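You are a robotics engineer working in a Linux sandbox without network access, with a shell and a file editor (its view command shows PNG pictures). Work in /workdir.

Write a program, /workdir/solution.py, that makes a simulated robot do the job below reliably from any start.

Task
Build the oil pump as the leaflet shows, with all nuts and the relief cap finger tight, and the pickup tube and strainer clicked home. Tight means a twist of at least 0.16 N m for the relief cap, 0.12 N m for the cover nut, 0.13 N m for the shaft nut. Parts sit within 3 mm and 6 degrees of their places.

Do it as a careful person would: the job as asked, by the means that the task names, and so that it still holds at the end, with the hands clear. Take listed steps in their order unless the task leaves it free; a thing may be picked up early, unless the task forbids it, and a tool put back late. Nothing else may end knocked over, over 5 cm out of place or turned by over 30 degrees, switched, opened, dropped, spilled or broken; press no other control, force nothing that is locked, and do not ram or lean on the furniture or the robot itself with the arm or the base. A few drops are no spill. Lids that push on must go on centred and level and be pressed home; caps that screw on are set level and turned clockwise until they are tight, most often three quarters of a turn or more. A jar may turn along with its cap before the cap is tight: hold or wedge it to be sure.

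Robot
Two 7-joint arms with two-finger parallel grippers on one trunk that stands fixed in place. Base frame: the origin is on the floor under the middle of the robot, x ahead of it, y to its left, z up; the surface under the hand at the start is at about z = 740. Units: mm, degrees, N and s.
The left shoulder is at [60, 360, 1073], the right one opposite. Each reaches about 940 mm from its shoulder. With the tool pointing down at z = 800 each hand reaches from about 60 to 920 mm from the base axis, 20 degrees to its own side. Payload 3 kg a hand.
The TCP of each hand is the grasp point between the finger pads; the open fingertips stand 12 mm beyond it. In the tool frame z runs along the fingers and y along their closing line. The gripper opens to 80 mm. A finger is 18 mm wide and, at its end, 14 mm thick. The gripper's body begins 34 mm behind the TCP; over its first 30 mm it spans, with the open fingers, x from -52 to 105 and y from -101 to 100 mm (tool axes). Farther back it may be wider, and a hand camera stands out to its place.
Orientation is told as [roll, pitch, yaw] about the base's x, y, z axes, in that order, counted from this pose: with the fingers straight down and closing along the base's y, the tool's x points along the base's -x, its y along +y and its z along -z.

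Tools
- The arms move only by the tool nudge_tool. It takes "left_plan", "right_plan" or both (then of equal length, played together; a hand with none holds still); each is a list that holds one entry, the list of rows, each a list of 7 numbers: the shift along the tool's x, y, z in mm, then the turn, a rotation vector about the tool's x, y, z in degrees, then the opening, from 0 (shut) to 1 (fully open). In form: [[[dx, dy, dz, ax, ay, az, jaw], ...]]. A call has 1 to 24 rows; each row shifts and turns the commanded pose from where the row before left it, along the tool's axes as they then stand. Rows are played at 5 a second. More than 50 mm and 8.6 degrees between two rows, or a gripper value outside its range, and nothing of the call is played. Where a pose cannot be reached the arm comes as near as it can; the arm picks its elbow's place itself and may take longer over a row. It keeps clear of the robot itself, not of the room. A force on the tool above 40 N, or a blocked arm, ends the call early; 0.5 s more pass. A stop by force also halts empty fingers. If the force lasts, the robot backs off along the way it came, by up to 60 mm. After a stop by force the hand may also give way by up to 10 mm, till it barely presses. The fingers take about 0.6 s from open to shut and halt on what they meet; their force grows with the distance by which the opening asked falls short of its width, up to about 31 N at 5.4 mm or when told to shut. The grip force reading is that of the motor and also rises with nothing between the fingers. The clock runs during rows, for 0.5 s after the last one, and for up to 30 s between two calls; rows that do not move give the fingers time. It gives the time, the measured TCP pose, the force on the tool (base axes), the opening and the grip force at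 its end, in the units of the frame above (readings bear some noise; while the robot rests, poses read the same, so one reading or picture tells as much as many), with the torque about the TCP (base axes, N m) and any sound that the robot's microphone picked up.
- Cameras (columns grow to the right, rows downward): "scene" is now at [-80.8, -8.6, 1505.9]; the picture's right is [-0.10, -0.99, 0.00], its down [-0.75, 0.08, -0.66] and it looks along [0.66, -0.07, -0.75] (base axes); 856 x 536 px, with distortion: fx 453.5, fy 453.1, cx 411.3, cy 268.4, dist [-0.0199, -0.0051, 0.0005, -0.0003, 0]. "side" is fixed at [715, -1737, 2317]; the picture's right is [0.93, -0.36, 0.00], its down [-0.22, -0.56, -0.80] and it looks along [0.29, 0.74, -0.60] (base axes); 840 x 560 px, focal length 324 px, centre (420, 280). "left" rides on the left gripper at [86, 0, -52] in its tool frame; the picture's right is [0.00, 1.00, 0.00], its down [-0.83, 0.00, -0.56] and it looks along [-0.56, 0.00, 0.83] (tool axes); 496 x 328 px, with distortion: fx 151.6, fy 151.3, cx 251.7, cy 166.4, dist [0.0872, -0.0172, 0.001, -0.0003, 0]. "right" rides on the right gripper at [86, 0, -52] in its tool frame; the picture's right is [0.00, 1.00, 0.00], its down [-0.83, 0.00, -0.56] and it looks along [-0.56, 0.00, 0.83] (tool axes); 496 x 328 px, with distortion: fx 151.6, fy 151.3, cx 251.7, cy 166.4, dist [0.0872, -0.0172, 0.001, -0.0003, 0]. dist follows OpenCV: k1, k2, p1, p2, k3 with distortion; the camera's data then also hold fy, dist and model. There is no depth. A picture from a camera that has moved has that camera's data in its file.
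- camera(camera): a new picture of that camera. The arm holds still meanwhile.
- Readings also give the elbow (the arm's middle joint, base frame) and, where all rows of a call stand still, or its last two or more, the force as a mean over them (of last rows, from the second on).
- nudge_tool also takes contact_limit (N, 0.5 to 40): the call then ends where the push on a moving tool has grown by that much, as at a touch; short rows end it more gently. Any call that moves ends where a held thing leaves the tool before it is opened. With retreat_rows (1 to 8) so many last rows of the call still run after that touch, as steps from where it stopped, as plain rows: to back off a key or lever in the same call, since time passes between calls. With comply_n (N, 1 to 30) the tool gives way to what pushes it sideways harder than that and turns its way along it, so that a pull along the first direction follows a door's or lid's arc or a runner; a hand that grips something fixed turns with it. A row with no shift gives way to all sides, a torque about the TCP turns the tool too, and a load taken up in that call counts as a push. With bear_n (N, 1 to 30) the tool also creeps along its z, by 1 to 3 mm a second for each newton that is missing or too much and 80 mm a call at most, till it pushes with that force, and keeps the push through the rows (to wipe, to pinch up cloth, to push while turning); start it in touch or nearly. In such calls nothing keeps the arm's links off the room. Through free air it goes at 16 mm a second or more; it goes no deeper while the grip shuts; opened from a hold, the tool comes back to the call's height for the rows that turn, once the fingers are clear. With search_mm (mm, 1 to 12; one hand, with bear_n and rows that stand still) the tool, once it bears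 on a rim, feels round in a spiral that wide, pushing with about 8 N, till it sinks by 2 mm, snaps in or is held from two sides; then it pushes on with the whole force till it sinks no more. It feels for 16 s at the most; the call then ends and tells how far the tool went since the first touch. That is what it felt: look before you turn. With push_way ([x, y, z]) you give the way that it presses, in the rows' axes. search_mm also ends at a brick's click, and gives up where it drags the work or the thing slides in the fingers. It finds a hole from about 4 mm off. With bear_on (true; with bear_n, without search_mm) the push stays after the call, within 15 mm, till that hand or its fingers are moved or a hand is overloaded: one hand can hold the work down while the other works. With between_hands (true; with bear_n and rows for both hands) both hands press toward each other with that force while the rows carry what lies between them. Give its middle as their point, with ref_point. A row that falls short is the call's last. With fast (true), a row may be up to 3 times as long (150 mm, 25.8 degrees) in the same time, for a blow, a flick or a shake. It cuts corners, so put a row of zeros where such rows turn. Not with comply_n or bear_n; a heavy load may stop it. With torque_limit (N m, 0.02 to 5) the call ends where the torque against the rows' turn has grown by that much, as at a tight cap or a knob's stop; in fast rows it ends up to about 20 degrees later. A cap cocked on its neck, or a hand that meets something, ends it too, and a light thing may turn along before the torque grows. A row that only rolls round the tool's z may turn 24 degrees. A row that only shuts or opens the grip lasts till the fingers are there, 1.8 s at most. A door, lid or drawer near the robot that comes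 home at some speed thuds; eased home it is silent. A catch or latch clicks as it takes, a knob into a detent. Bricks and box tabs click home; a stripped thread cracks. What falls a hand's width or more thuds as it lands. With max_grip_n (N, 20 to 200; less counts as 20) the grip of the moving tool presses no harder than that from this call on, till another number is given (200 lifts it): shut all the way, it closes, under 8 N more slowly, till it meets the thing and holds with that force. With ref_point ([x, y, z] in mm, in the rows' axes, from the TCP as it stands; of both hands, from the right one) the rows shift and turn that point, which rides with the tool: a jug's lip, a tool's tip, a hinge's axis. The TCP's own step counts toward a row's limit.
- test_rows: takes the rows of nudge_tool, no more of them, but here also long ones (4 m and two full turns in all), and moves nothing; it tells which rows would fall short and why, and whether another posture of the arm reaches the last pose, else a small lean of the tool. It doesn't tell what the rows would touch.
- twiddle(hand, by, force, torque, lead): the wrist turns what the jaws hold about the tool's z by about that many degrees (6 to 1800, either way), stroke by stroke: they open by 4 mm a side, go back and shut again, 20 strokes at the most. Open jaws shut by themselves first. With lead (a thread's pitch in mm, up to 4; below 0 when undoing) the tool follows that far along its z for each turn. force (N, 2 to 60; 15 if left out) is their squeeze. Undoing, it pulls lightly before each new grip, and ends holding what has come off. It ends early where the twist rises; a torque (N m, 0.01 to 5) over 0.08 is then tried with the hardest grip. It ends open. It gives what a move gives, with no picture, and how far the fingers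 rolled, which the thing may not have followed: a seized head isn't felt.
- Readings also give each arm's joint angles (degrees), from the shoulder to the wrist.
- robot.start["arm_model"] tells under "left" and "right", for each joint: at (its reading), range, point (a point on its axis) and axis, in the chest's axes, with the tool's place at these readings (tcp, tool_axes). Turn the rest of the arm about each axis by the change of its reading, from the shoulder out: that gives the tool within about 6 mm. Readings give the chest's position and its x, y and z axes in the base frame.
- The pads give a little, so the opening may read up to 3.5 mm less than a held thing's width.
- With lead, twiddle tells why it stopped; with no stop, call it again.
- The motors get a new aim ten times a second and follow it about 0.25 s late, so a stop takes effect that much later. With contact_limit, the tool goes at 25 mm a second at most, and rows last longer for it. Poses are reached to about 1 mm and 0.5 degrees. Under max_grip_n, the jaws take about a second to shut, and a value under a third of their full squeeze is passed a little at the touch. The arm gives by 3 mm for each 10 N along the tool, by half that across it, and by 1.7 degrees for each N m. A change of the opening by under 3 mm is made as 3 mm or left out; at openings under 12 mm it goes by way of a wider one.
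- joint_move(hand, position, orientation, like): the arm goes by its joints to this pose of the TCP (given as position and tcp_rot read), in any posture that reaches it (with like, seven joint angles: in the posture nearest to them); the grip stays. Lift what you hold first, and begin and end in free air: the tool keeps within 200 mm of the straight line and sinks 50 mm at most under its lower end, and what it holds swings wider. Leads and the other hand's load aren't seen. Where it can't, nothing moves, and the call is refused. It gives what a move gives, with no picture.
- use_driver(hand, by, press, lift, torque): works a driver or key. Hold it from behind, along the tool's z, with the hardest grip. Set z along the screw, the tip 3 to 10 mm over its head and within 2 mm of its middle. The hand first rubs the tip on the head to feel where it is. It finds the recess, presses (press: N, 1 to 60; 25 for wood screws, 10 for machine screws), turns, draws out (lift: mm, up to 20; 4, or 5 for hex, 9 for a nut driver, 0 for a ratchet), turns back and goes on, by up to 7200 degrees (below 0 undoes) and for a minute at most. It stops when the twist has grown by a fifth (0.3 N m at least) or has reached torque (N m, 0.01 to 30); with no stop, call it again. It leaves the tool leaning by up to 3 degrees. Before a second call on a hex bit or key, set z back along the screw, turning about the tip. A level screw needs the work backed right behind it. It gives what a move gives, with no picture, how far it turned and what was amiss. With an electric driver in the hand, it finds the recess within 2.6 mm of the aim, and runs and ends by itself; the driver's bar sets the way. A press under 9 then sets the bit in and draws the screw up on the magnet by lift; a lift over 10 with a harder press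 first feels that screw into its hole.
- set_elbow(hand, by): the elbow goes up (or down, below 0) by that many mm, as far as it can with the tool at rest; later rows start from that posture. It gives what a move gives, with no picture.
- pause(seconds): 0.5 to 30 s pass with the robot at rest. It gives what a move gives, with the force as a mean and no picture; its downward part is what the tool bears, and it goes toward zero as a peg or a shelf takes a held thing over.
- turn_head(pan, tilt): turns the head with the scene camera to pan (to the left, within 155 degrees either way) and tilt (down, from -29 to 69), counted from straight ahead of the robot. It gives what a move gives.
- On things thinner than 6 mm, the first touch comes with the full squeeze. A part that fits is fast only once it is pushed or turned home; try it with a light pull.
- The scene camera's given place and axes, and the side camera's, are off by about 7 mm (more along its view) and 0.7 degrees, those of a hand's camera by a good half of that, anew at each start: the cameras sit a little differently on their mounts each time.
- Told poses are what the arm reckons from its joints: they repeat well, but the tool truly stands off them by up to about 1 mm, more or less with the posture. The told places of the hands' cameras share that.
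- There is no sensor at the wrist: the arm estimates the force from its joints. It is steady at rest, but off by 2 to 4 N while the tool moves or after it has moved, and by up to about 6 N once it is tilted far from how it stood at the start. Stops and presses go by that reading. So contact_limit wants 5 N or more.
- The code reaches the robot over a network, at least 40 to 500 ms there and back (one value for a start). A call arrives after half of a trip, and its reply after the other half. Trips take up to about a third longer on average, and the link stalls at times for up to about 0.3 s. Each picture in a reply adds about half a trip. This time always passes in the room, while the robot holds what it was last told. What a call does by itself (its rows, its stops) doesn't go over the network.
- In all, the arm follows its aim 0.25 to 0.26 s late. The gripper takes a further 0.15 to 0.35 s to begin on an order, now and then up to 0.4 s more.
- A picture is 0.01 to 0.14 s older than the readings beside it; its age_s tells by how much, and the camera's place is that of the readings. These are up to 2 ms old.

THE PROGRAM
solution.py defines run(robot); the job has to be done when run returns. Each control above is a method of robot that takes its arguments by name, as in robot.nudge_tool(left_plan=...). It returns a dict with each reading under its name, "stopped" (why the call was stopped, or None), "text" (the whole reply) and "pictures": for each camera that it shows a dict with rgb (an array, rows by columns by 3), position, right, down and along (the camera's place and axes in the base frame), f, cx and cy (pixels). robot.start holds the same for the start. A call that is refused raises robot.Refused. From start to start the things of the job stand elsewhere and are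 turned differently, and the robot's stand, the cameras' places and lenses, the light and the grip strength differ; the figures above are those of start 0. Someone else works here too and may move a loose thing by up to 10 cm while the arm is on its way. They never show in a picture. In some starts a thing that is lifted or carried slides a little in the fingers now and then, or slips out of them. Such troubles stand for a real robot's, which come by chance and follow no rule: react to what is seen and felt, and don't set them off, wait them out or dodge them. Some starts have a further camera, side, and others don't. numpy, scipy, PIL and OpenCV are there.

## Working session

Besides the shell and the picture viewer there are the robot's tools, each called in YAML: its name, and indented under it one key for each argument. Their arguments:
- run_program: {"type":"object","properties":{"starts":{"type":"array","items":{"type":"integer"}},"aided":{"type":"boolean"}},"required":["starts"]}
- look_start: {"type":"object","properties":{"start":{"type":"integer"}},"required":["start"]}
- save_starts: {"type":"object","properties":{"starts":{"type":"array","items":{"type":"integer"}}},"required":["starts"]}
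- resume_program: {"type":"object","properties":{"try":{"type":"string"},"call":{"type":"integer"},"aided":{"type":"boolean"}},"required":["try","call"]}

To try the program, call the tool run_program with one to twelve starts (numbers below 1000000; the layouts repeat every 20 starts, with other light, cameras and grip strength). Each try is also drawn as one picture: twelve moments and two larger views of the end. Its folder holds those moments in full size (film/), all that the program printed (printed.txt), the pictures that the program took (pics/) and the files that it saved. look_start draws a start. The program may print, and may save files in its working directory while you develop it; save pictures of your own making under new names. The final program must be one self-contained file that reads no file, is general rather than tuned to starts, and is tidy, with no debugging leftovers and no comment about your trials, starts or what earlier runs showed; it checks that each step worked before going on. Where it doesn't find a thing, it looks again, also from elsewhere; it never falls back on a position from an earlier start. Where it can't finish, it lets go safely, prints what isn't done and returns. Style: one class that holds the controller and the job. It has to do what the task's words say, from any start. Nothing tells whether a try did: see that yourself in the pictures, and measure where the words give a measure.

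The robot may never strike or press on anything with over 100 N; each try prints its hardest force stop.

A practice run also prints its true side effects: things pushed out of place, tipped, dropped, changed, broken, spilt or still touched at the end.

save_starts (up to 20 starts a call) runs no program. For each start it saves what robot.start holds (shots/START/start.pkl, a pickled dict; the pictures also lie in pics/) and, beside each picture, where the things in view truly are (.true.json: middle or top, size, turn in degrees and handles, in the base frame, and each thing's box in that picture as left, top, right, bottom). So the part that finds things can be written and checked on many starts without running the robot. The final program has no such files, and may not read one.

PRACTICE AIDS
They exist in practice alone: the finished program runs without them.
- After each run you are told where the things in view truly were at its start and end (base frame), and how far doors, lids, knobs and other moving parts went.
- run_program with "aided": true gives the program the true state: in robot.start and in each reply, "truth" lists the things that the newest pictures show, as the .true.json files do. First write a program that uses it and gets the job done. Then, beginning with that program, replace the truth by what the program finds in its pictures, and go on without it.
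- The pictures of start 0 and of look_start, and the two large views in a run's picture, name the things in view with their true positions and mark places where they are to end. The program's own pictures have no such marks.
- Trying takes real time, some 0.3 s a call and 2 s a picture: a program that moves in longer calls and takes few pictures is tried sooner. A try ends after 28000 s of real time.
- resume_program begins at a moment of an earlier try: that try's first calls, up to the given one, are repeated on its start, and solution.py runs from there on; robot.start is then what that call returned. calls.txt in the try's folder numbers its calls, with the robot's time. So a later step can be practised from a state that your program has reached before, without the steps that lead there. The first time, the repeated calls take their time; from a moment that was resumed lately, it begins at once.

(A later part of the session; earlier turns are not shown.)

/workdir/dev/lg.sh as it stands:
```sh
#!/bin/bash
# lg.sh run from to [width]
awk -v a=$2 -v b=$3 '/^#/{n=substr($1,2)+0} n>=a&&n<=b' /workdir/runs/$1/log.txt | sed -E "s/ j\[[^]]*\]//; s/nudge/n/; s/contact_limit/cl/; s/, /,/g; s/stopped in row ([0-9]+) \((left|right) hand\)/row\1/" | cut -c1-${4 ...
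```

```bash
cd /workdir; dev/lg.sh 028_start115 600 640 200; echo ...; dev/lg.sh 028_start115 775 800 200; cat runs/029_start115/printed.txt | cut -c1-220 | head -40
```

```text
#600 t1369.8 n24 r [363.9,-545.1,996.2] [0.2,0.0,7.4] F[-0.4,-2.1,-2.6] M0.21 w31.4 g0   
#601 t1370.7 n1 r [342.7,-559.0,1002.0] [0.2,0.2,0.0] F[-0.7,-2.7,-2.0] M0.19 w31.4 g0   
#602 t1374.8 n16 l [531.8,157.6,850.2] [-0.3,-58.0,-90.0] F[1.1,1.8,0.3] M0.24 w0.0 g21   
#603 t1376.9 n7 l [531.4,130.5,833.2] [-0.3,-58.0,-89.9] F[0.6,2.1,1.3] M0.44 w0.0 g22 {'cl': 10}  
#604 t1378.8 n7 l [531.9,123.3,829.4] [-0.2,-58.0,-89.9] F[0.0,2.8,1.2] M0.41 w0.0 g21 {'cl': 6} row6: touch ["stopped in row 6 (left hand): the force on the tool changed by as much as was asked; the 
#605 t1380.1 n3 l [532.5,122.9,829.0] [0.0,-57.9,-89.9] F[-4.0,15.6,15.2] M0.43 w0.0 g21 {'bear_n': 20,'bear_on': True}  ['left_still pressing with: 20']
#606 t1384.8 n18 r [530.6,82.3,875.8] [0.2,-20.3,120.0] F[-1.7,-1.7,-1.9] M-0.05 w31.4 g0   ['left_still pressing with: 20']
> tighten
#607 t1385.7 n1 r [530.9,81.8,850.7] [0.2,-20.3,119.9] F[-2.3,-2.5,-2.6] M0.12 w31.4 g0   ['left_still pressing with: 20']
#608 t1387.4 n3 r [531.7,82.0,850.6] [-0.1,-20.4,108.4] F[1.5,-0.1,-2.4] M0.0 w18.2 g29   ['left_still pressing with: 20']
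#609 t1388.5 n2 r [531.9,82.1,850.6] [-0.1,-20.4,96.2] F[2.7,0.8,-2.0] M0.1 w18.2 g29   ['left_still pressing with: 20']
#610 t1389.6 n2 r [532.2,82.1,850.5] [0.1,-20.4,84.2] F[3.5,0.3,-2.6] M0.16 w18.2 g29   ['left_still pressing with: 20']
#611 t1390.6 n2 r [532.4,81.9,850.6] [0.1,-20.2,72.3] F[3.2,1.1,-2.3] M0.17 w18.2 g30   ['left_still pressing with: 20']
#612 t1392.0 n2 r [532.6,81.6,850.6] [0.3,-20.3,60.4] F[4.0,0.2,-1.6] M0.21 w18.2 g29   ['left_still pressing with: 20']
#613 t1393.5 n1 r [532.6,81.9,850.5] [0.3,-20.2,60.2] F[-0.8,-2.3,-1.2] M0.13 w31.2 g0   ['left_still pressing with: 20']
#614 t1395.9 n8 r [531.2,81.4,850.2] [0.1,-20.1,120.0] F[-1.2,-1.6,-2.3] M-0.03 w31.2 g0   ['left_still pressing with: 20']
#615 t1397.6 n3 r [531.6,81.7,850.1] [0.2,-20.2,108.2] F[-0.3,-3.6,-1.0] M0.23 w18.2 g29   ['left_still pressing with: 20']
#616 t1398.8 pause0 l [534.8,122.8,827.9] [0.3,-57.9,-89.9] F[3.1,15.0,14.9] M0.48 w0.0 g21 {'seconds': 0.5}  ['left_still pressing with: 20']
#616 t1398.8 pause0 r [531.6,81.8,850.0] [0.2,-20.2,108.2] F[-0.7,-4.1,-1.1] M0.1 w18.2 g29 {'seconds': 0.5}  ['left_still pressing with: 20']
#617 t1400.1 n1 r [531.0,81.4,850.2] [0.1,-20.1,108.2] F[-0.9,-3.0,-1.3] M-0.02 w31.2 g0   ['left_still pressing with: 20']
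#618 t1401.8 n3 r [531.6,81.8,850.3] [0.1,-20.2,96.6] F[0.4,-2.2,-0.2] M0.22 w18.2 g29   ['left_still pressing with: 20']
#619 t1403.0 pause0 l [535.1,122.7,827.9] [0.4,-57.9,-89.9] F[4.0,14.5,14.3] M0.48 w0.0 g21 {'seconds': 0.5}  ['left_still pressing with: 20']
#619 t1403.0 pause0 r [531.6,81.8,850.3] [0.1,-20.2,96.3] F[-0.2,-2.5,0.3] M0.18 w18.2 g29 {'seconds': 0.5}  ['left_still pressing with: 20']
#620 t1404.2 n1 r [530.9,82.1,849.8] [0.1,-20.2,96.3] F[-1.4,-3.3,-2.0] M-0.04 w31.2 g0   ['left_still pressing with: 20']
#621 t1406.2 n3 r [531.5,81.4,850.0] [0.2,-20.3,84.4] F[3.6,-2.7,-1.4] M0.23 w18.2 g29   ['left_still pressing with: 20']
#622 t1407.4 pause0 l [535.3,122.7,827.8] [0.4,-57.9,-89.9] F[4.5,14.0,14.2] M0.47 w0.0 g21 {'seconds': 0.5}  ['left_still pressing with: 20']
#622 t1407.4 pause0 r [531.4,81.4,850.0] [0.1,-20.3,84.3] F[2.7,-2.5,-1.3] M0.18 w18.2 g29 {'seconds': 0.5}  ['left_still pressing with: 20']
#623 t1408.7 n1 r [530.9,81.9,849.9] [0.1,-20.2,84.3] F[-1.9,-2.8,-1.7] M0.0 w31.2 g0   ['left_still pressing with: 20']
#624 t1410.4 n3 r [532.2,82.0,850.1] [0.2,-20.2,81.4] F[0.4,-3.3,-2.0] M0.02 w18.5 g29  row3: the force on the tool passed its limit at 40 N (the readings are from after the stop) ['stopped in row 3 (
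#625 t1411.6 n3 r [532.1,81.7,850.0] [0.3,-20.3,59.9] F[1.8,-1.2,-2.8] M0.11 w18.2 g29   
#626 t1412.9 n1 r [531.8,80.9,850.4] [0.3,-20.3,59.8] F[-0.9,-2.7,-2.7] M0.07 w31.2 g0   
#627 t1415.2 n8 r [532.3,80.5,850.3] [0.0,-20.0,120.2] F[-1.4,-2.3,-1.7] M0.04 w31.2 g0   
#628 t1417.1 n3 r [532.2,80.6,850.1] [0.1,-20.2,108.0] F[-1.4,-2.4,-1.9] M0.12 w18.5 g29   
#629 t1419.0 n2 r [531.5,80.7,849.5] [-0.2,-20.2,96.0] F[-0.1,-2.3,-3.1] M0.07 w18.5 g29   
#630 t1420.8 n2 r [531.8,81.0,849.6] [0.3,-20.3,84.0] F[-1.8,-4.7,-2.9] M0.05 w18.5 g29   
#631 t1421.8 n2 r [531.7,81.6,849.8] [0.4,-20.4,72.1] F[-1.9,-4.3,-3.9] M0.06 w18.5 g29   
#632 t1422.9 n2 r [531.9,81.2,850.0] [0.6,-20.1,59.8] F[-2.2,-4.5,-2.4] M0.15 w18.5 g30   
#633 t1425.0 n1 r [532.0,80.3,850.0] [0.1,-20.3,60.0] F[-0.4,-2.9,-1.5] M0.16 w31.4 g0   
#634 t1427.3 n8 r [531.9,81.0,850.3] [0.3,-20.2,119.7] F[-1.4,-1.1,-1.5] M0.02 w31.4 g0   
#635 t1429.0 n3 r [531.6,80.7,849.1] [0.0,-20.2,108.0] F[-0.4,-1.8,-1.2] M0.14 w18.5 g29   
#636 t1430.8 n2 r [531.6,80.9,848.6] [0.0,-20.4,95.9] F[0.7,-3.3,-7.7] M0.12 w18.5 g29   
#637 t1431.9 n2 r [531.4,81.2,848.9] [0.0,-20.3,83.8] F[-1.4,-1.7,-10.4] M-0.03 w18.5 g29   
#638 t1433.0 n2 r [531.8,81.2,849.0] [0.3,-20.3,71.9] F[-1.8,-5.4,-7.3] M0.09 w18.5 g29   
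#639 t1434.2 n2 r [532.0,81.5,848.8] [0.4,-20.0,59.7] F[-1.2,-5.4,-7.9] M0.2 w18.5 g29   
#640 t1435.4 pause0 l [535.8,123.5,828.3] [0.2,-58.0,-89.9] F[1.0,5.8,3.9] M0.44 w0.0 g0 {'seconds': 0.5}  
#640 t1435.4 pause0 r [531.9,81.4,848.8] [0.3,-20.1,59.8] F[-1.2,-5.5,-7.6] M0.17 w18.5 g29 {'seconds': 0.5}  
...
#775 t1667.5 n5 r [342.3,-560.2,999.0] [0.2,1.1,0.1] F[-2.3,-2.7,-2.6] M0.11 w31.0 g0   
#776 t1671.4 n16 l [536.5,158.4,851.8] [1.2,-58.0,-90.7] F[0.6,0.6,1.9] M0.42 w0.0 g0   
#777 t1673.6 n7 l [531.5,131.0,830.8] [0.8,-58.0,-90.3] F[-0.2,2.0,1.9] M0.31 w0.0 g0 {'cl': 10}  
#778 t1675.7 n7 l [532.0,124.4,827.1] [0.8,-58.0,-90.3] F[-0.8,2.6,1.2] M0.37 w0.0 g0 {'cl': 6} row7: touch ["stopped in row 7 (left hand): the force on the tool changed by as much as was asked; the c
#779 t1677.0 n3 l [532.6,124.1,826.7] [1.1,-58.1,-90.3] F[-4.2,15.0,13.1] M0.3 w0.0 g0 {'bear_n': 20,'bear_on': True}  ['left_still pressing with: 20']
#780 t1682.0 n18 r [531.3,80.0,874.6] [0.9,-21.0,119.7] F[-1.1,-2.1,-2.5] M0.06 w34.1 g0   ['left_still pressing with: 20']
> tighten
#781 t1684.2 n1 r [531.4,81.5,850.0] [0.9,-20.9,119.7] F[-2.1,-3.0,-2.4] M0.02 w31.0 g0   ['left_still pressing with: 20']
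#782 t1685.9 n3 r [530.6,82.1,850.1] [0.8,-20.6,108.5] F[-2.7,-1.9,-2.1] M0.19 w18.2 g29   ['left_still pressing with: 20']
#783 t1686.7 pause0 l [535.7,123.7,826.7] [1.4,-58.2,-90.3] F[-0.6,2.0,1.6] M0.24 w0.0 g0 {'seconds': 0.5} stopped (left hand): the force on the tool passed its limit at 40 N (the readings are from af
#783 t1686.7 pause0 r [530.8,82.1,849.9] [0.8,-20.6,108.3] F[-2.1,-1.3,-2.7] M0.09 w18.2 g29 {'seconds': 0.5} stopped (left hand): the force on the tool passed its limit at 40 N (the readings are from
#784 t1687.7 n1 r [530.8,82.1,849.8] [0.9,-20.6,108.3] F[-2.2,-2.6,-2.9] M0.08 w31.2 g0   
#785 t1689.4 n3 r [531.6,81.9,849.4] [0.9,-20.6,96.2] F[-1.0,-2.4,-1.7] M0.11 w18.2 g29   
#786 t1690.5 n2 r [531.6,81.7,849.2] [1.1,-20.3,84.4] F[0.3,-0.7,-1.8] M-0.03 w18.2 g29   
#787 t1691.6 n2 r [531.9,81.9,848.9] [0.8,-20.0,72.3] F[2.5,-1.4,-2.7] M0.08 w18.2 g29   
#788 t1692.7 n2 r [532.1,81.8,848.8] [0.9,-20.1,60.3] F[2.1,-1.6,-2.9] M0.09 w18.5 g29   
#789 t1693.8 n1 r [531.3,81.9,850.1] [0.9,-20.0,60.3] F[-1.8,-2.8,-2.4] M0.02 w31.2 g0   
#790 t1696.2 n8 r [531.7,81.7,850.3] [0.9,-20.9,120.6] F[-1.5,-2.8,-2.6] M-0.05 w31.2 g0   
#791 t1698.6 n3 r [531.0,81.6,848.9] [0.8,-20.6,108.5] F[-0.1,-3.6,-2.6] M0.18 w18.2 g29   
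#792 t1699.8 pause0 l [535.4,124.2,826.7] [1.4,-58.1,-90.3] F[1.5,3.4,1.6] M0.33 w0.0 g0 {'seconds': 0.5}  
#792 t1699.8 pause0 r [531.0,81.7,848.9] [0.9,-20.6,108.5] F[-0.5,-4.2,-3.2] M0.16 w18.2 g29 {'seconds': 0.5}  
#793 t1701.7 n1 r [530.8,81.8,850.0] [0.9,-20.6,108.5] F[-0.9,-2.7,-1.4] M0.04 w31.2 g0   
#794 t1703.4 n3 r [531.2,82.1,849.5] [0.8,-20.4,96.4] F[-0.2,-1.7,-1.7] M0.05 w18.2 g29   
#795 t1704.5 n2 r [531.2,81.9,849.0] [0.7,-20.4,84.4] F[3.6,-0.9,-1.8] M0.06 w18.5 g29   
#796 t1705.5 n2 r [531.9,81.9,849.0] [0.9,-20.0,72.5] F[2.1,-0.2,-2.6] M0.12 w18.2 g29   
#797 t1706.6 n2 r [532.3,81.8,849.0] [0.9,-20.0,60.4] F[2.7,-2.6,-2.0] M0.05 w18.5 g29   
#798 t1707.9 n1 r [530.6,81.8,850.1] [1.3,-19.8,60.2] F[-1.4,-3.3,-2.5] M0.06 w31.2 g0   
#799 t1710.2 n8 r [531.1,81.6,849.8] [0.7,-20.8,120.5] F[-2.2,-2.1,-1.3] M0.06 w31.2 g0   
#800 t1712.0 n3 r [531.0,81.8,849.8] [0.9,-20.7,108.4] F[-1.6,-2.0,-1.5] M0.17 w18.2 g29   
start [533.0, 123.0, 828.5] [-2.0, 15.5, 15.9] 0.16 31.4  20 [('oil p', [534.0, 39.0], -89.0), ('drive', [533.0, 79.0], 44.0)]
6 [533.4, 123.0, 828.3] [-0.8, 14.2, 14.3] 0.04 18.2  20 
12 [533.3, 123.0, 828.3] [-0.7, 13.8, 14.1] 0.16 18.2  20 
18 [533.4, 123.0, 828.3] [-1.0, 13.8, 14.3] 0.27 18.2  20 
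24 [533.5, 123.0, 828.2] [-0.4, 14.1, 14.1] 0.08 18.2  20 
30 [533.7, 122.9, 828.3] [-0.1, 13.8, 14.1] 0.13 18.2  20 
36 [533.9, 122.9, 828.2] [0.2, 13.4, 13.4] 0.08 18.2  20 
42 [534.1, 122.9, 828.2] [-0.6, 15.9, 15.5] 0.13 18.2  20 
48 [534.6, 122.8, 828.4] [1.8, 14.5, 14.5] 0.13 18.2  20 
54 [534.7, 122.8, 828.3] [1.4, 14.9, 15.0] 0.1 18.2  20 
60 [535.0, 122.7, 828.4] [2.2, 14.6, 14.8] 0.1 18.2  20 
start [534.8, 122.8, 828.2] [1.8, 15.2, 14.1] 0.01 31.2  20 [('oil p', [534.0, 39.0], -89.0), ('drive', [532.0, 79.0], 39.0)]
6 [535.1, 122.7, 828.2] [2.9, 14.3, 13.7] 0.16 18.2  20 
12 [535.1, 122.7, 828.2] [3.2, 14.5, 11.6] 0.19 18.2  20 [('oil p', [534.0, 39.0], -89.0), ('drive', [532.0, 79.0], 38.0)]
18 [535.3, 122.5, 828.2] [3.2, 14.4, 14.5] 0.22 18.2  20 
24 [535.3, 122.5, 828.2] [3.3, 14.5, 14.3] 0.19 18.2  20 [('oil p', [534.0, 39.0], -89.0), ('drive', [532.0, 79.0], 37.0)]
30 [535.5, 122.5, 828.2] [4.1, 13.7, 13.9] 0.22 18.2  20 
36 [535.7, 122.5, 828.1] [4.4, 13.8, 14.1] 0.07 18.2  20 [('oil p', [534.0, 39.0], -89.0), ('drive', [532.0, 79.0], 36.0)]
42 [535.6, 122.5, 828.1] [4.9, 13.6, 13.0] 0.33 18.5  20 
48 [536.1, 122.5, 828.1] [7.0, 13.1, 14.5] 0.28 18.7  20 [('oil p', [534.0, 39.0], -89.0), ('drive', [531.0, 79.0], 33.0)]
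54 [536.1, 122.5, 828.0] [6.5, 12.9, 14.3] 0.56 19.4  20 
60 [536.1, 122.5, 828.0] [5.6, 14.9, 14.3] 0.49 20.2  20 [('oil p', [534.0, 39.0], -89.0), ('drive', [531.0, 79.0], 33.0)]
start [535.6, 122.6, 828.0] [3.6, 15.8, 14.1] -0.06 31.0  20 [('oil p', [534.0, 39.0], -89.0), ('drive', [532.0, 79.0], 35.0)]
6 [535.8, 122.6, 828.0] [4.7, 15.3, 13.4] 0.1 20.9  20 
12 [535.9, 122.6, 828.0] [4.8, 15.5, 13.2] 0.03 20.9  20 [('oil p', [534.0, 39.0], -89.0), ('drive', [532.0, 79.0], 34.0)]
18 [535.7, 122.6, 828.0] [4.2, 15.6, 13.2] 0.11 20.6  20 
24 [535.6, 122.6, 828.0] [4.2, 15.5, 13.1] 0.08 20.2  20 [('oil p', [534.0, 39.0], -89.0), ('drive', [532.0, 79.0], 35.0)]
30 [535.4, 122.7, 827.9] [3.5, 16.0, 13.6] -0.08 19.4  20 
36 [535.2, 122.7, 827.9] [2.6, 16.3, 13.6] 0.01 18.5  20 [('oil p', [534.0, 39.0], -89.0), ('drive', [532.0, 79.0], 36.0)]
42 [535.7, 122.6, 827.9] [4.1, 15.0, 13.0] 0.4 18.2  20 
48 [536.1, 122.6, 827.9] [5.1, 15.4, 14.1] 0.33 18.7  20 [('oil p', [534.0, 39.0], -89.0), ('drive', [531.0, 79.0], 33.0)]
54 [536.2, 122.4, 827.8] [5.8, 14.4, 13.4] 0.3 19.2  20 
60 [536.2, 122.4, 827.8] [5.4, 15.3, 14.6] 0.47 19.7  20 [('oil p', [534.0, 39.0], -89.0), ('drive', [531.0, 79.0], 33.0)]
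```

```bash
cd /workdir; grep -h "stopped in row" runs/028_start11[125]/log.txt | sed -E 's/.*(stopped in row)/\1/; s/row [0-9]+//; s/left|right//' | sort | uniq -c | sort -rn | cut -c1-260 | head; for r in 101 106 116; do echo $r; grep -E " [lr] \[3[34][0-9]\.[0-9], -?5[56][0-9]\.[0-9], (99|100)" runs/028_start$r/log.txt | awk '{printf "%s %s %s%s%s %s%s%s | ", $1,$4,$5,$6,$7,$8,$9,$10} END{print ""}'; done
```

```text
     87 stopped in  ( hand): the force on the tool changed by as much as was asked; the commanded pose now lies on the row's line, as far along as the tool got"]
      4 stopped in  ( hand): the force on the tool passed its limit at 40 N (the readings are from after the stop); the commanded pose is now the measured one']
      4 stopped in  ( hand): it sank and bears again, or is held from two sides; the commanded pose is now the measured one']
101
#1 r [339.8,-560.3,999.4] [0.2,-0.2,0.1] | #14 l [341.0,560.0,1000.1] [0.0,0.0,0.1] | #27 r [340.1,-560.1,1000.1] [-0.1,0.0,0.1] | #37 r [339.8,-560.1,999.1] [0.2,-0.3,0.2] | #58 l [340.6,559.9,999.6] [-0.2,0.0,0.1] | #72 r [340.3,-560.3,999.0] [0.2,0.1,0.2] | #88 l [340.1,559.1,999.8] [-0.1,0.1,-0.3] | #105 r [339.0,-560.8,998.2] [0.2,0.0,-0.2] | #118 l [338.3,559.8,1001.0] [0.1,0.1,0.4] | #119 l [338.8,559.5,1001.0] [0.1,0.0,0.3] | #132 r [340.0,-560.9,1000.7] [0.0,-0.3,0.1] | #176 l [337.8,557.8,1003.8] [0.3,0.0,0.0] | #177 l [339.8,559.7,1000.2] [0.0,-0.2,0.0] | #216 l [339.8,560.1,1000.0] [0.0,-0.2,0.0] | #219 l [339.7,560.1,1000.0] [0.0,-0.2,0.0] | #270 r [340.3,-560.6,999.3] [0.2,0.1,0.0] | #271 r [340.6,-560.1,999.4] [0.2,0.1,0.0] | #336 r [340.8,-560.3,999.4] [0.2,0.1,0.0] | #344 r [340.7,-560.3,999.4] [0.2,0.1,0.0] | #346 l [338.8,561.2,1000.0] [-0.2,0.0,0.0] | #408 l [338.9,561.3,999.9] [-0.2,0.0,-0.1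] | #417 l [338.8,561.3,999.9] [-0.2,0.0,-0.1] | #420 l [338.9,561.2,999.9] [-0.2,0.1,-0.1] | #491 l [338.8,561.3,999.9] [-0.2,0.0,-0.1] | #542 l [338.9,561.2,999.9] [-0.2,0.1,-0.1] | #562 l [338.9,561.3,999.9] [-0.2,0.1,-0.1] | #566 l [338.7,561.3,1000.0] [-0.2,0.0,-0.1] | #569 l [338.7,561.3,1000.0] [-0.2,0.0,-0.1] | #572 l [338.8,561.3,999.9] [-0.2,0.0,-0.1] | #574 r [341.2,-560.8,998.6] [0.3,0.0,0.2] | #593 l [336.5,558.1,1001.5] [-0.1,0.0,0.2] | #617 r [339.0,-557.7,1000.1] [0.2,0.2,0.0] | #633 r [340.9,-561.8,1000.6] [0.0,0.2,0.3] | #635 l [342.1,559.2,1002.1] [0.2,0.0,-0.1] | #682 r [339.8,-559.6,1001.7] [-0.3,0.1,-0.2] | 
106
#1 r [339.7,-559.8,1000.1] [0.1,-0.1,0.0] | #14 l [341.3,559.7,1000.2] [0.0,0.0,-0.1] | #27 r [339.9,-560.1,999.5] [-0.3,0.0,0.0] | #37 r [339.9,-559.8,999.4] [-0.2,-0.2,0.0] | #38 r [340.4,-560.1,999.5] [-0.2,-0.1,0.0] | #59 l [340.1,560.1,999.0] [0.0,-0.2,-0.1] | #72 r [340.4,-559.6,999.8] [0.1,-0.2,0.1] | #103 l [337.6,559.0,1000.4] [0.0,-0.2,0.3] | #115 r [341.5,-559.9,1000.2] [0.0,-0.1,-0.1] | #116 r [341.7,-560.0,1001.2] [0.0,-0.1,-0.1] | #121 l [337.2,558.1,999.3] [0.0,-0.1,0.2] | #137 r [337.9,-559.2,999.1] [0.2,-0.2,-0.5] | #170 l [340.5,560.7,998.2] [-0.4,-0.2,-0.1] | #186 r [342.8,-559.9,1001.4] [0.0,0.2,0.4] | #220 r [343.1,-560.2,1001.4] [0.0,0.2,0.4] | #223 r [343.0,-560.3,1001.4] [0.0,0.2,0.4] | #226 r [342.9,-560.2,1001.5] [0.0,0.2,0.4] | #228 l [335.5,557.3,998.0] [-0.3,-0.1,0.1] | #247 r [338.4,-559.8,1000.1] [0.2,-0.1,-0.5] | #296 l [341.8,560.9,998.8] [0.0,0.0,0.1] | #297 l [340.1,560.2,1000.6] [0.0,0.1,0.0] | #366 l [339.9,560.0,1000.3] [0.0,0.1,0.0] | #369 l [339.8,560.0,1000.3] [0.0,0.1,0.0] | #372 l [339.9,560.0,1000.3] [0.0,0.1,0.0] | #421 l [339.8,559.7,1000.1] [0.0,0.1,0.0] | #445 l [339.8,559.7,1000.1] [0.0,0.1,0.0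] | #448 l [339.8,559.8,1000.1] [0.0,0.1,0.0] | #450 r [340.8,-560.8,1003.6] [-0.1,-0.2,0.1] | #499 r [341.1,-561.4,1003.8] [-0.2,-0.1,0.3] | #521 r [341.1,-561.3,1003.8] [-0.2,-0.1,0.3] | #524 r [341.2,-561.4,1003.7] [-0.2,-0.1,0.3] | #527 r [341.1,-561.3,1003.8] [-0.2,-0.1,0.3] | #529 l [339.0,558.1,1002.3] [0.0,-0.2,0.3] | #530 l [339.6,559.9,1000.0] [0.1,-0.1,0.1] | #587 l [340.0,560.0,1000.1] [0.1,-0.1,0.1] | #594 l [340.0,560.0,1000.1] [0.1,-0.1,0.1] | #603 l [340.0,560.0,1000.1] [0.1,-0.1,0.1] | #606 l [340.0,560.0,1000.1] [0.1,-0.1,0.1] | #609 l [339.9,560.0,1000.1] [0.1,-0.1,0.1] | #671 r [337.7,-560.2,1001.9] [0.3,0.2,0.1] | #672 r [340.0,-560.2,1000.2] [-0.2,-0.2,-0.1] | #690 r [338.4,-560.9,999.8] [-0.2,-0.5,-0.2] | #691 r [339.5,-560.0,1000.0] [-0.1,-0.3,-0.1] | #693 l [339.0,559.4,1001.2] [0.2,0.0,0.0] | #744 r [340.8,-559.8,998.6] [0.0,-0.2,0.0] | 
116
#1 r [339.5,-560.6,999.2] [0.1,-0.3,0.2] | #14 l [338.7,559.2,1000.4] [0.0,-0.2,0.1] | #27 r [339.9,-559.5,999.1] [-0.2,0.0,0.1] | #37 r [342.1,-560.2,998.7] [0.0,-0.1,0.1] | #58 l [340.4,559.4,998.7] [-0.2,-0.1,0.4] | #72 r [340.6,-560.4,999.2] [0.0,0.1,0.0] | #83 l [338.7,559.4,1001.1] [-0.2,-0.2,0.2] | #99 r [339.9,-560.5,999.6] [0.2,-0.2,0.1] | #115 l [337.9,558.2,1000.1] [-0.2,-0.1,0.1] | #146 r [340.9,-561.8,999.4] [0.1,-0.3,0.1] | #205 r [341.4,-561.2,999.5] [0.0,-0.1,0.3] | #209 r [341.3,-561.2,999.5] [0.0,-0.1,0.3] | #211 l [341.2,560.9,999.2] [-0.1,-0.1,0.1] | #236 r [341.1,-560.1,998.3] [0.0,-0.2,0.0] | #245 l [341.6,560.6,999.3] [-0.1,0.1,-0.1] | #264 r [337.9,-559.0,998.6] [-0.2,-0.1,0.0] | #332 r [339.0,-559.1,999.5] [-0.1,-0.1,0.0] | #348 r [339.1,-559.2,999.4] [-0.1,-0.1,0.0] | #355 r [339.0,-559.1,999.5] [-0.1,-0.1,0.0] | #357 l [342.2,561.6,999.9] [0.0,-0.1,-0.4] | #425 l [342.2,561.5,1000.4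] [0.0,-0.1,0.1] | #429 l [342.2,561.5,1000.4] [0.0,-0.1,0.1] | #432 l [342.2,561.5,1000.4] [0.0,-0.1,0.1] | #497 l [342.2,561.4,1000.4] [0.0,-0.1,0.1] | #505 l [342.1,561.5,1000.4] [0.0,-0.1,0.1] | #508 l [342.2,561.4,1000.4] [0.0,-0.1,0.1] | #561 l [342.1,561.4,1000.4] [0.0,-0.1,0.1] | #582 l [342.1,561.4,1000.4] [0.0,-0.1,0.1] | #585 l [342.2,561.4,1000.4] [0.0,-0.1,0.1] | #653 l [336.9,558.2,999.4] [0.2,-0.5,0.0] | #701 r [337.9,-559.1,1000.3] [-0.2,-0.1,-0.1] | 
```

```bash
cd /workdir; grep -h "^survey\|found" runs/02[78]_start*/printed.txt | grep -v "cover nut', .820" | cut -c1-150; grep -h "inspect" runs/02[78]_start*/log.txt | awk '{n=($3=="dowel"||$3=="plunger"||$3=="spring"||$3=="bush"||$3=="tube"||$3=="strainer"||($3=="cover"&&$4!="nut"))?$3:$3" "$4; s=(n~/ /)?$5:$4; t=$NF>20?"T":""; k=n t; a[k]=a[k]" "s} END{for(k in a)print k":"a[k]}' | python -c "
import sys,numpy as np
for l in sys.stdin:
    k,v=l.split(':'); v=np.sort(np.array(v.split(),float)); print(k,len(v),v[:4],np.median(v))"
```

```text
survey t129 n19 []
   found [('bush', [496, 13, 752], 0, 0.85)]
   found [('drive gear', [702, -211, 750], 0, 0.76)]
survey t150 n17 []
   found [('drive gear', [502, -590, 750], 0, 0.61)]
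cover nut: it was not found
   found [('drive gear', [502, -590, 750], 0, 0.61)]
cover nut: it was not found
   found [('drive gear', [502, -590, 750], 0, 0.61)]
cover nut: it was not found
   found [('drive gear', [502, -590, 750], 0, 0.61)]
cover nut: it was not found
   found [('drive gear', [502, -590, 750], 0, 0.61)]
cover nut: it was not found
   found [('drive gear', [502, -590, 750], 0, 0.61)]
cover nut: it was not found
   found [('drive gear', [502, -590, 750], 0, 0.61)]
cover nut: it was not found
   found [('drive gear', [502, -590, 750], 0, 0.61)]
cover nut: it was not found
   found [('drive gear', [502, -590, 750], 0, 0.61)]
cover nut: it was not found
survey t122 n19 []
   found [('tube', [546, 137, 759], 77.1, 0.28)]
survey t190 n19 [('tube', 77.1, 0.28)]
   found [('bush', [511, 36, 752], 0, 0.6)]
   found [('bush', [514, 35, 752], 0, 0.54)]
   found [('bush', [517, 32, 752], 0, 0.54)]
   found [('bush', [518, 31, 752], 0, 0.55)]
   found [('bush', [520, 30, 752], 0, 0.55)]
   found [('bush', [521, 30, 752], 0, 0.56)]
   found [('bush', [523, 28, 752], 0, 0.56)]
   found [('bush', [526, 26, 752], 0, 0.57)]
survey t144 n18 [('dowel', 0, 0.45)]
survey t129 n19 []
   found [('shaft nut', [504, -291, 746], 0, 0.83)]
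strainer: the pump's body was not found
survey t142 n19 []
strainer: the pump's body was not found
strainer: the pump's body was not found
strainer: the pump's body was not found
strainer: the pump's body was not found
strainer: the pump's body was not found
strainer: the pump's body was not found
strainer: the pump's body was not found
strainer: the pump's body was not found
strainer: the pump's body was not found
   found [('dowel', [458, -295, 761], 0, 0.28)]
   found [('dowel', [373, -273, 761], 0, 0.44)]
survey t166 n18 [('dowel', 0, 0.28), ('dowel', 0, 0.44)]
   found [('dowel', [497, 47, 761], 0, 0.71)]
   found [('dowel', [489, 42, 761], 0, 0.63)]
   found [('dowel', [579, 228, 765], 0, 0.61)]
   found [('bush', [840, 126, 752], 0, 0.84)]
   found [('bush', [659, -53, 752], 80, 0.84)]
   found [('bush', [674, -34, 752], 0, 0.59)]
   found [('bush', [673, -33, 752], 0, 0.54)]
   found [('bush', [672, -32, 752], 0, 0.53)]
   found [('bush', [673, -34, 752], 0, 0.54)]
   found [('bush', [672, -33, 752], 0, 0.53)]
   found [('bush', [669, -30, 752], 0, 0.54)]
survey t138 n19 [('short gear', 113, 0.64)]
survey t136 n19 [('long gear', 0, 0.45)]
survey t129 n19 []
survey t130 n19 []
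   found [('short gear', [739, -54, 773], 0, 0.59)]
   found [('bush', [543, 76, 752], 0, 0.88)]
survey t153 n19 []
survey t128 n19 []
survey t108 n19 [('long gear', 0, 0.42)]
survey t126 n19 []
survey t120 n19 []
   found [('bush', [484, 304, 752], 0, 0.87)]
survey t118 n19 []
   found [('relief cap', [486, 331, 756], 0, 0.76)]
   found [('long gear', [783, 100, 790], 0, 0.4)]
survey t176 n19 [('long gear', 0, 0.4)]
survey t132 n19 [('short gear', 113, 0.44)]
   found [('short gear', [819, 86, 773], 0, 0.6)]
shaft nut 18 [0.86 0.86 0.86 0.87] 0.88
short gear 21 [0.47 0.65 0.65 0.69] 0.75
strainer 17 [0.57 0.58 0.59 0.64] 0.77
dowel 46 [0.48 0.64 0.68 0.69] 0.775
relief cap 21 [0.61 0.65 0.68 0.71] 0.73
bushT 16 [0.45 0.46 0.46 0.46] 0.5
tubeT 1 [0.64] 0.64
bush 52 [0.46 0.51 0.51 0.51] 0.905
tube 20 [0.47 0.49 0.55 0.56] 0.66
plunger 22 [0.75 0.78 0.8  0.81] 0.835
drive gear 17 [0.43 0.48 0.48 0.49] 0.52
spring 21 [0.79 0.82 0.83 0.84] 0.88
cover 21 [0.5  0.6  0.61 0.61] 0.74
long gear 24 [0.54 0.59 0.61 0.63] 0.7
short gearT 2 [0.49 0.59] 0.54
cover nut 73 [0.69 0.71 0.78 0.78] 0.86
```

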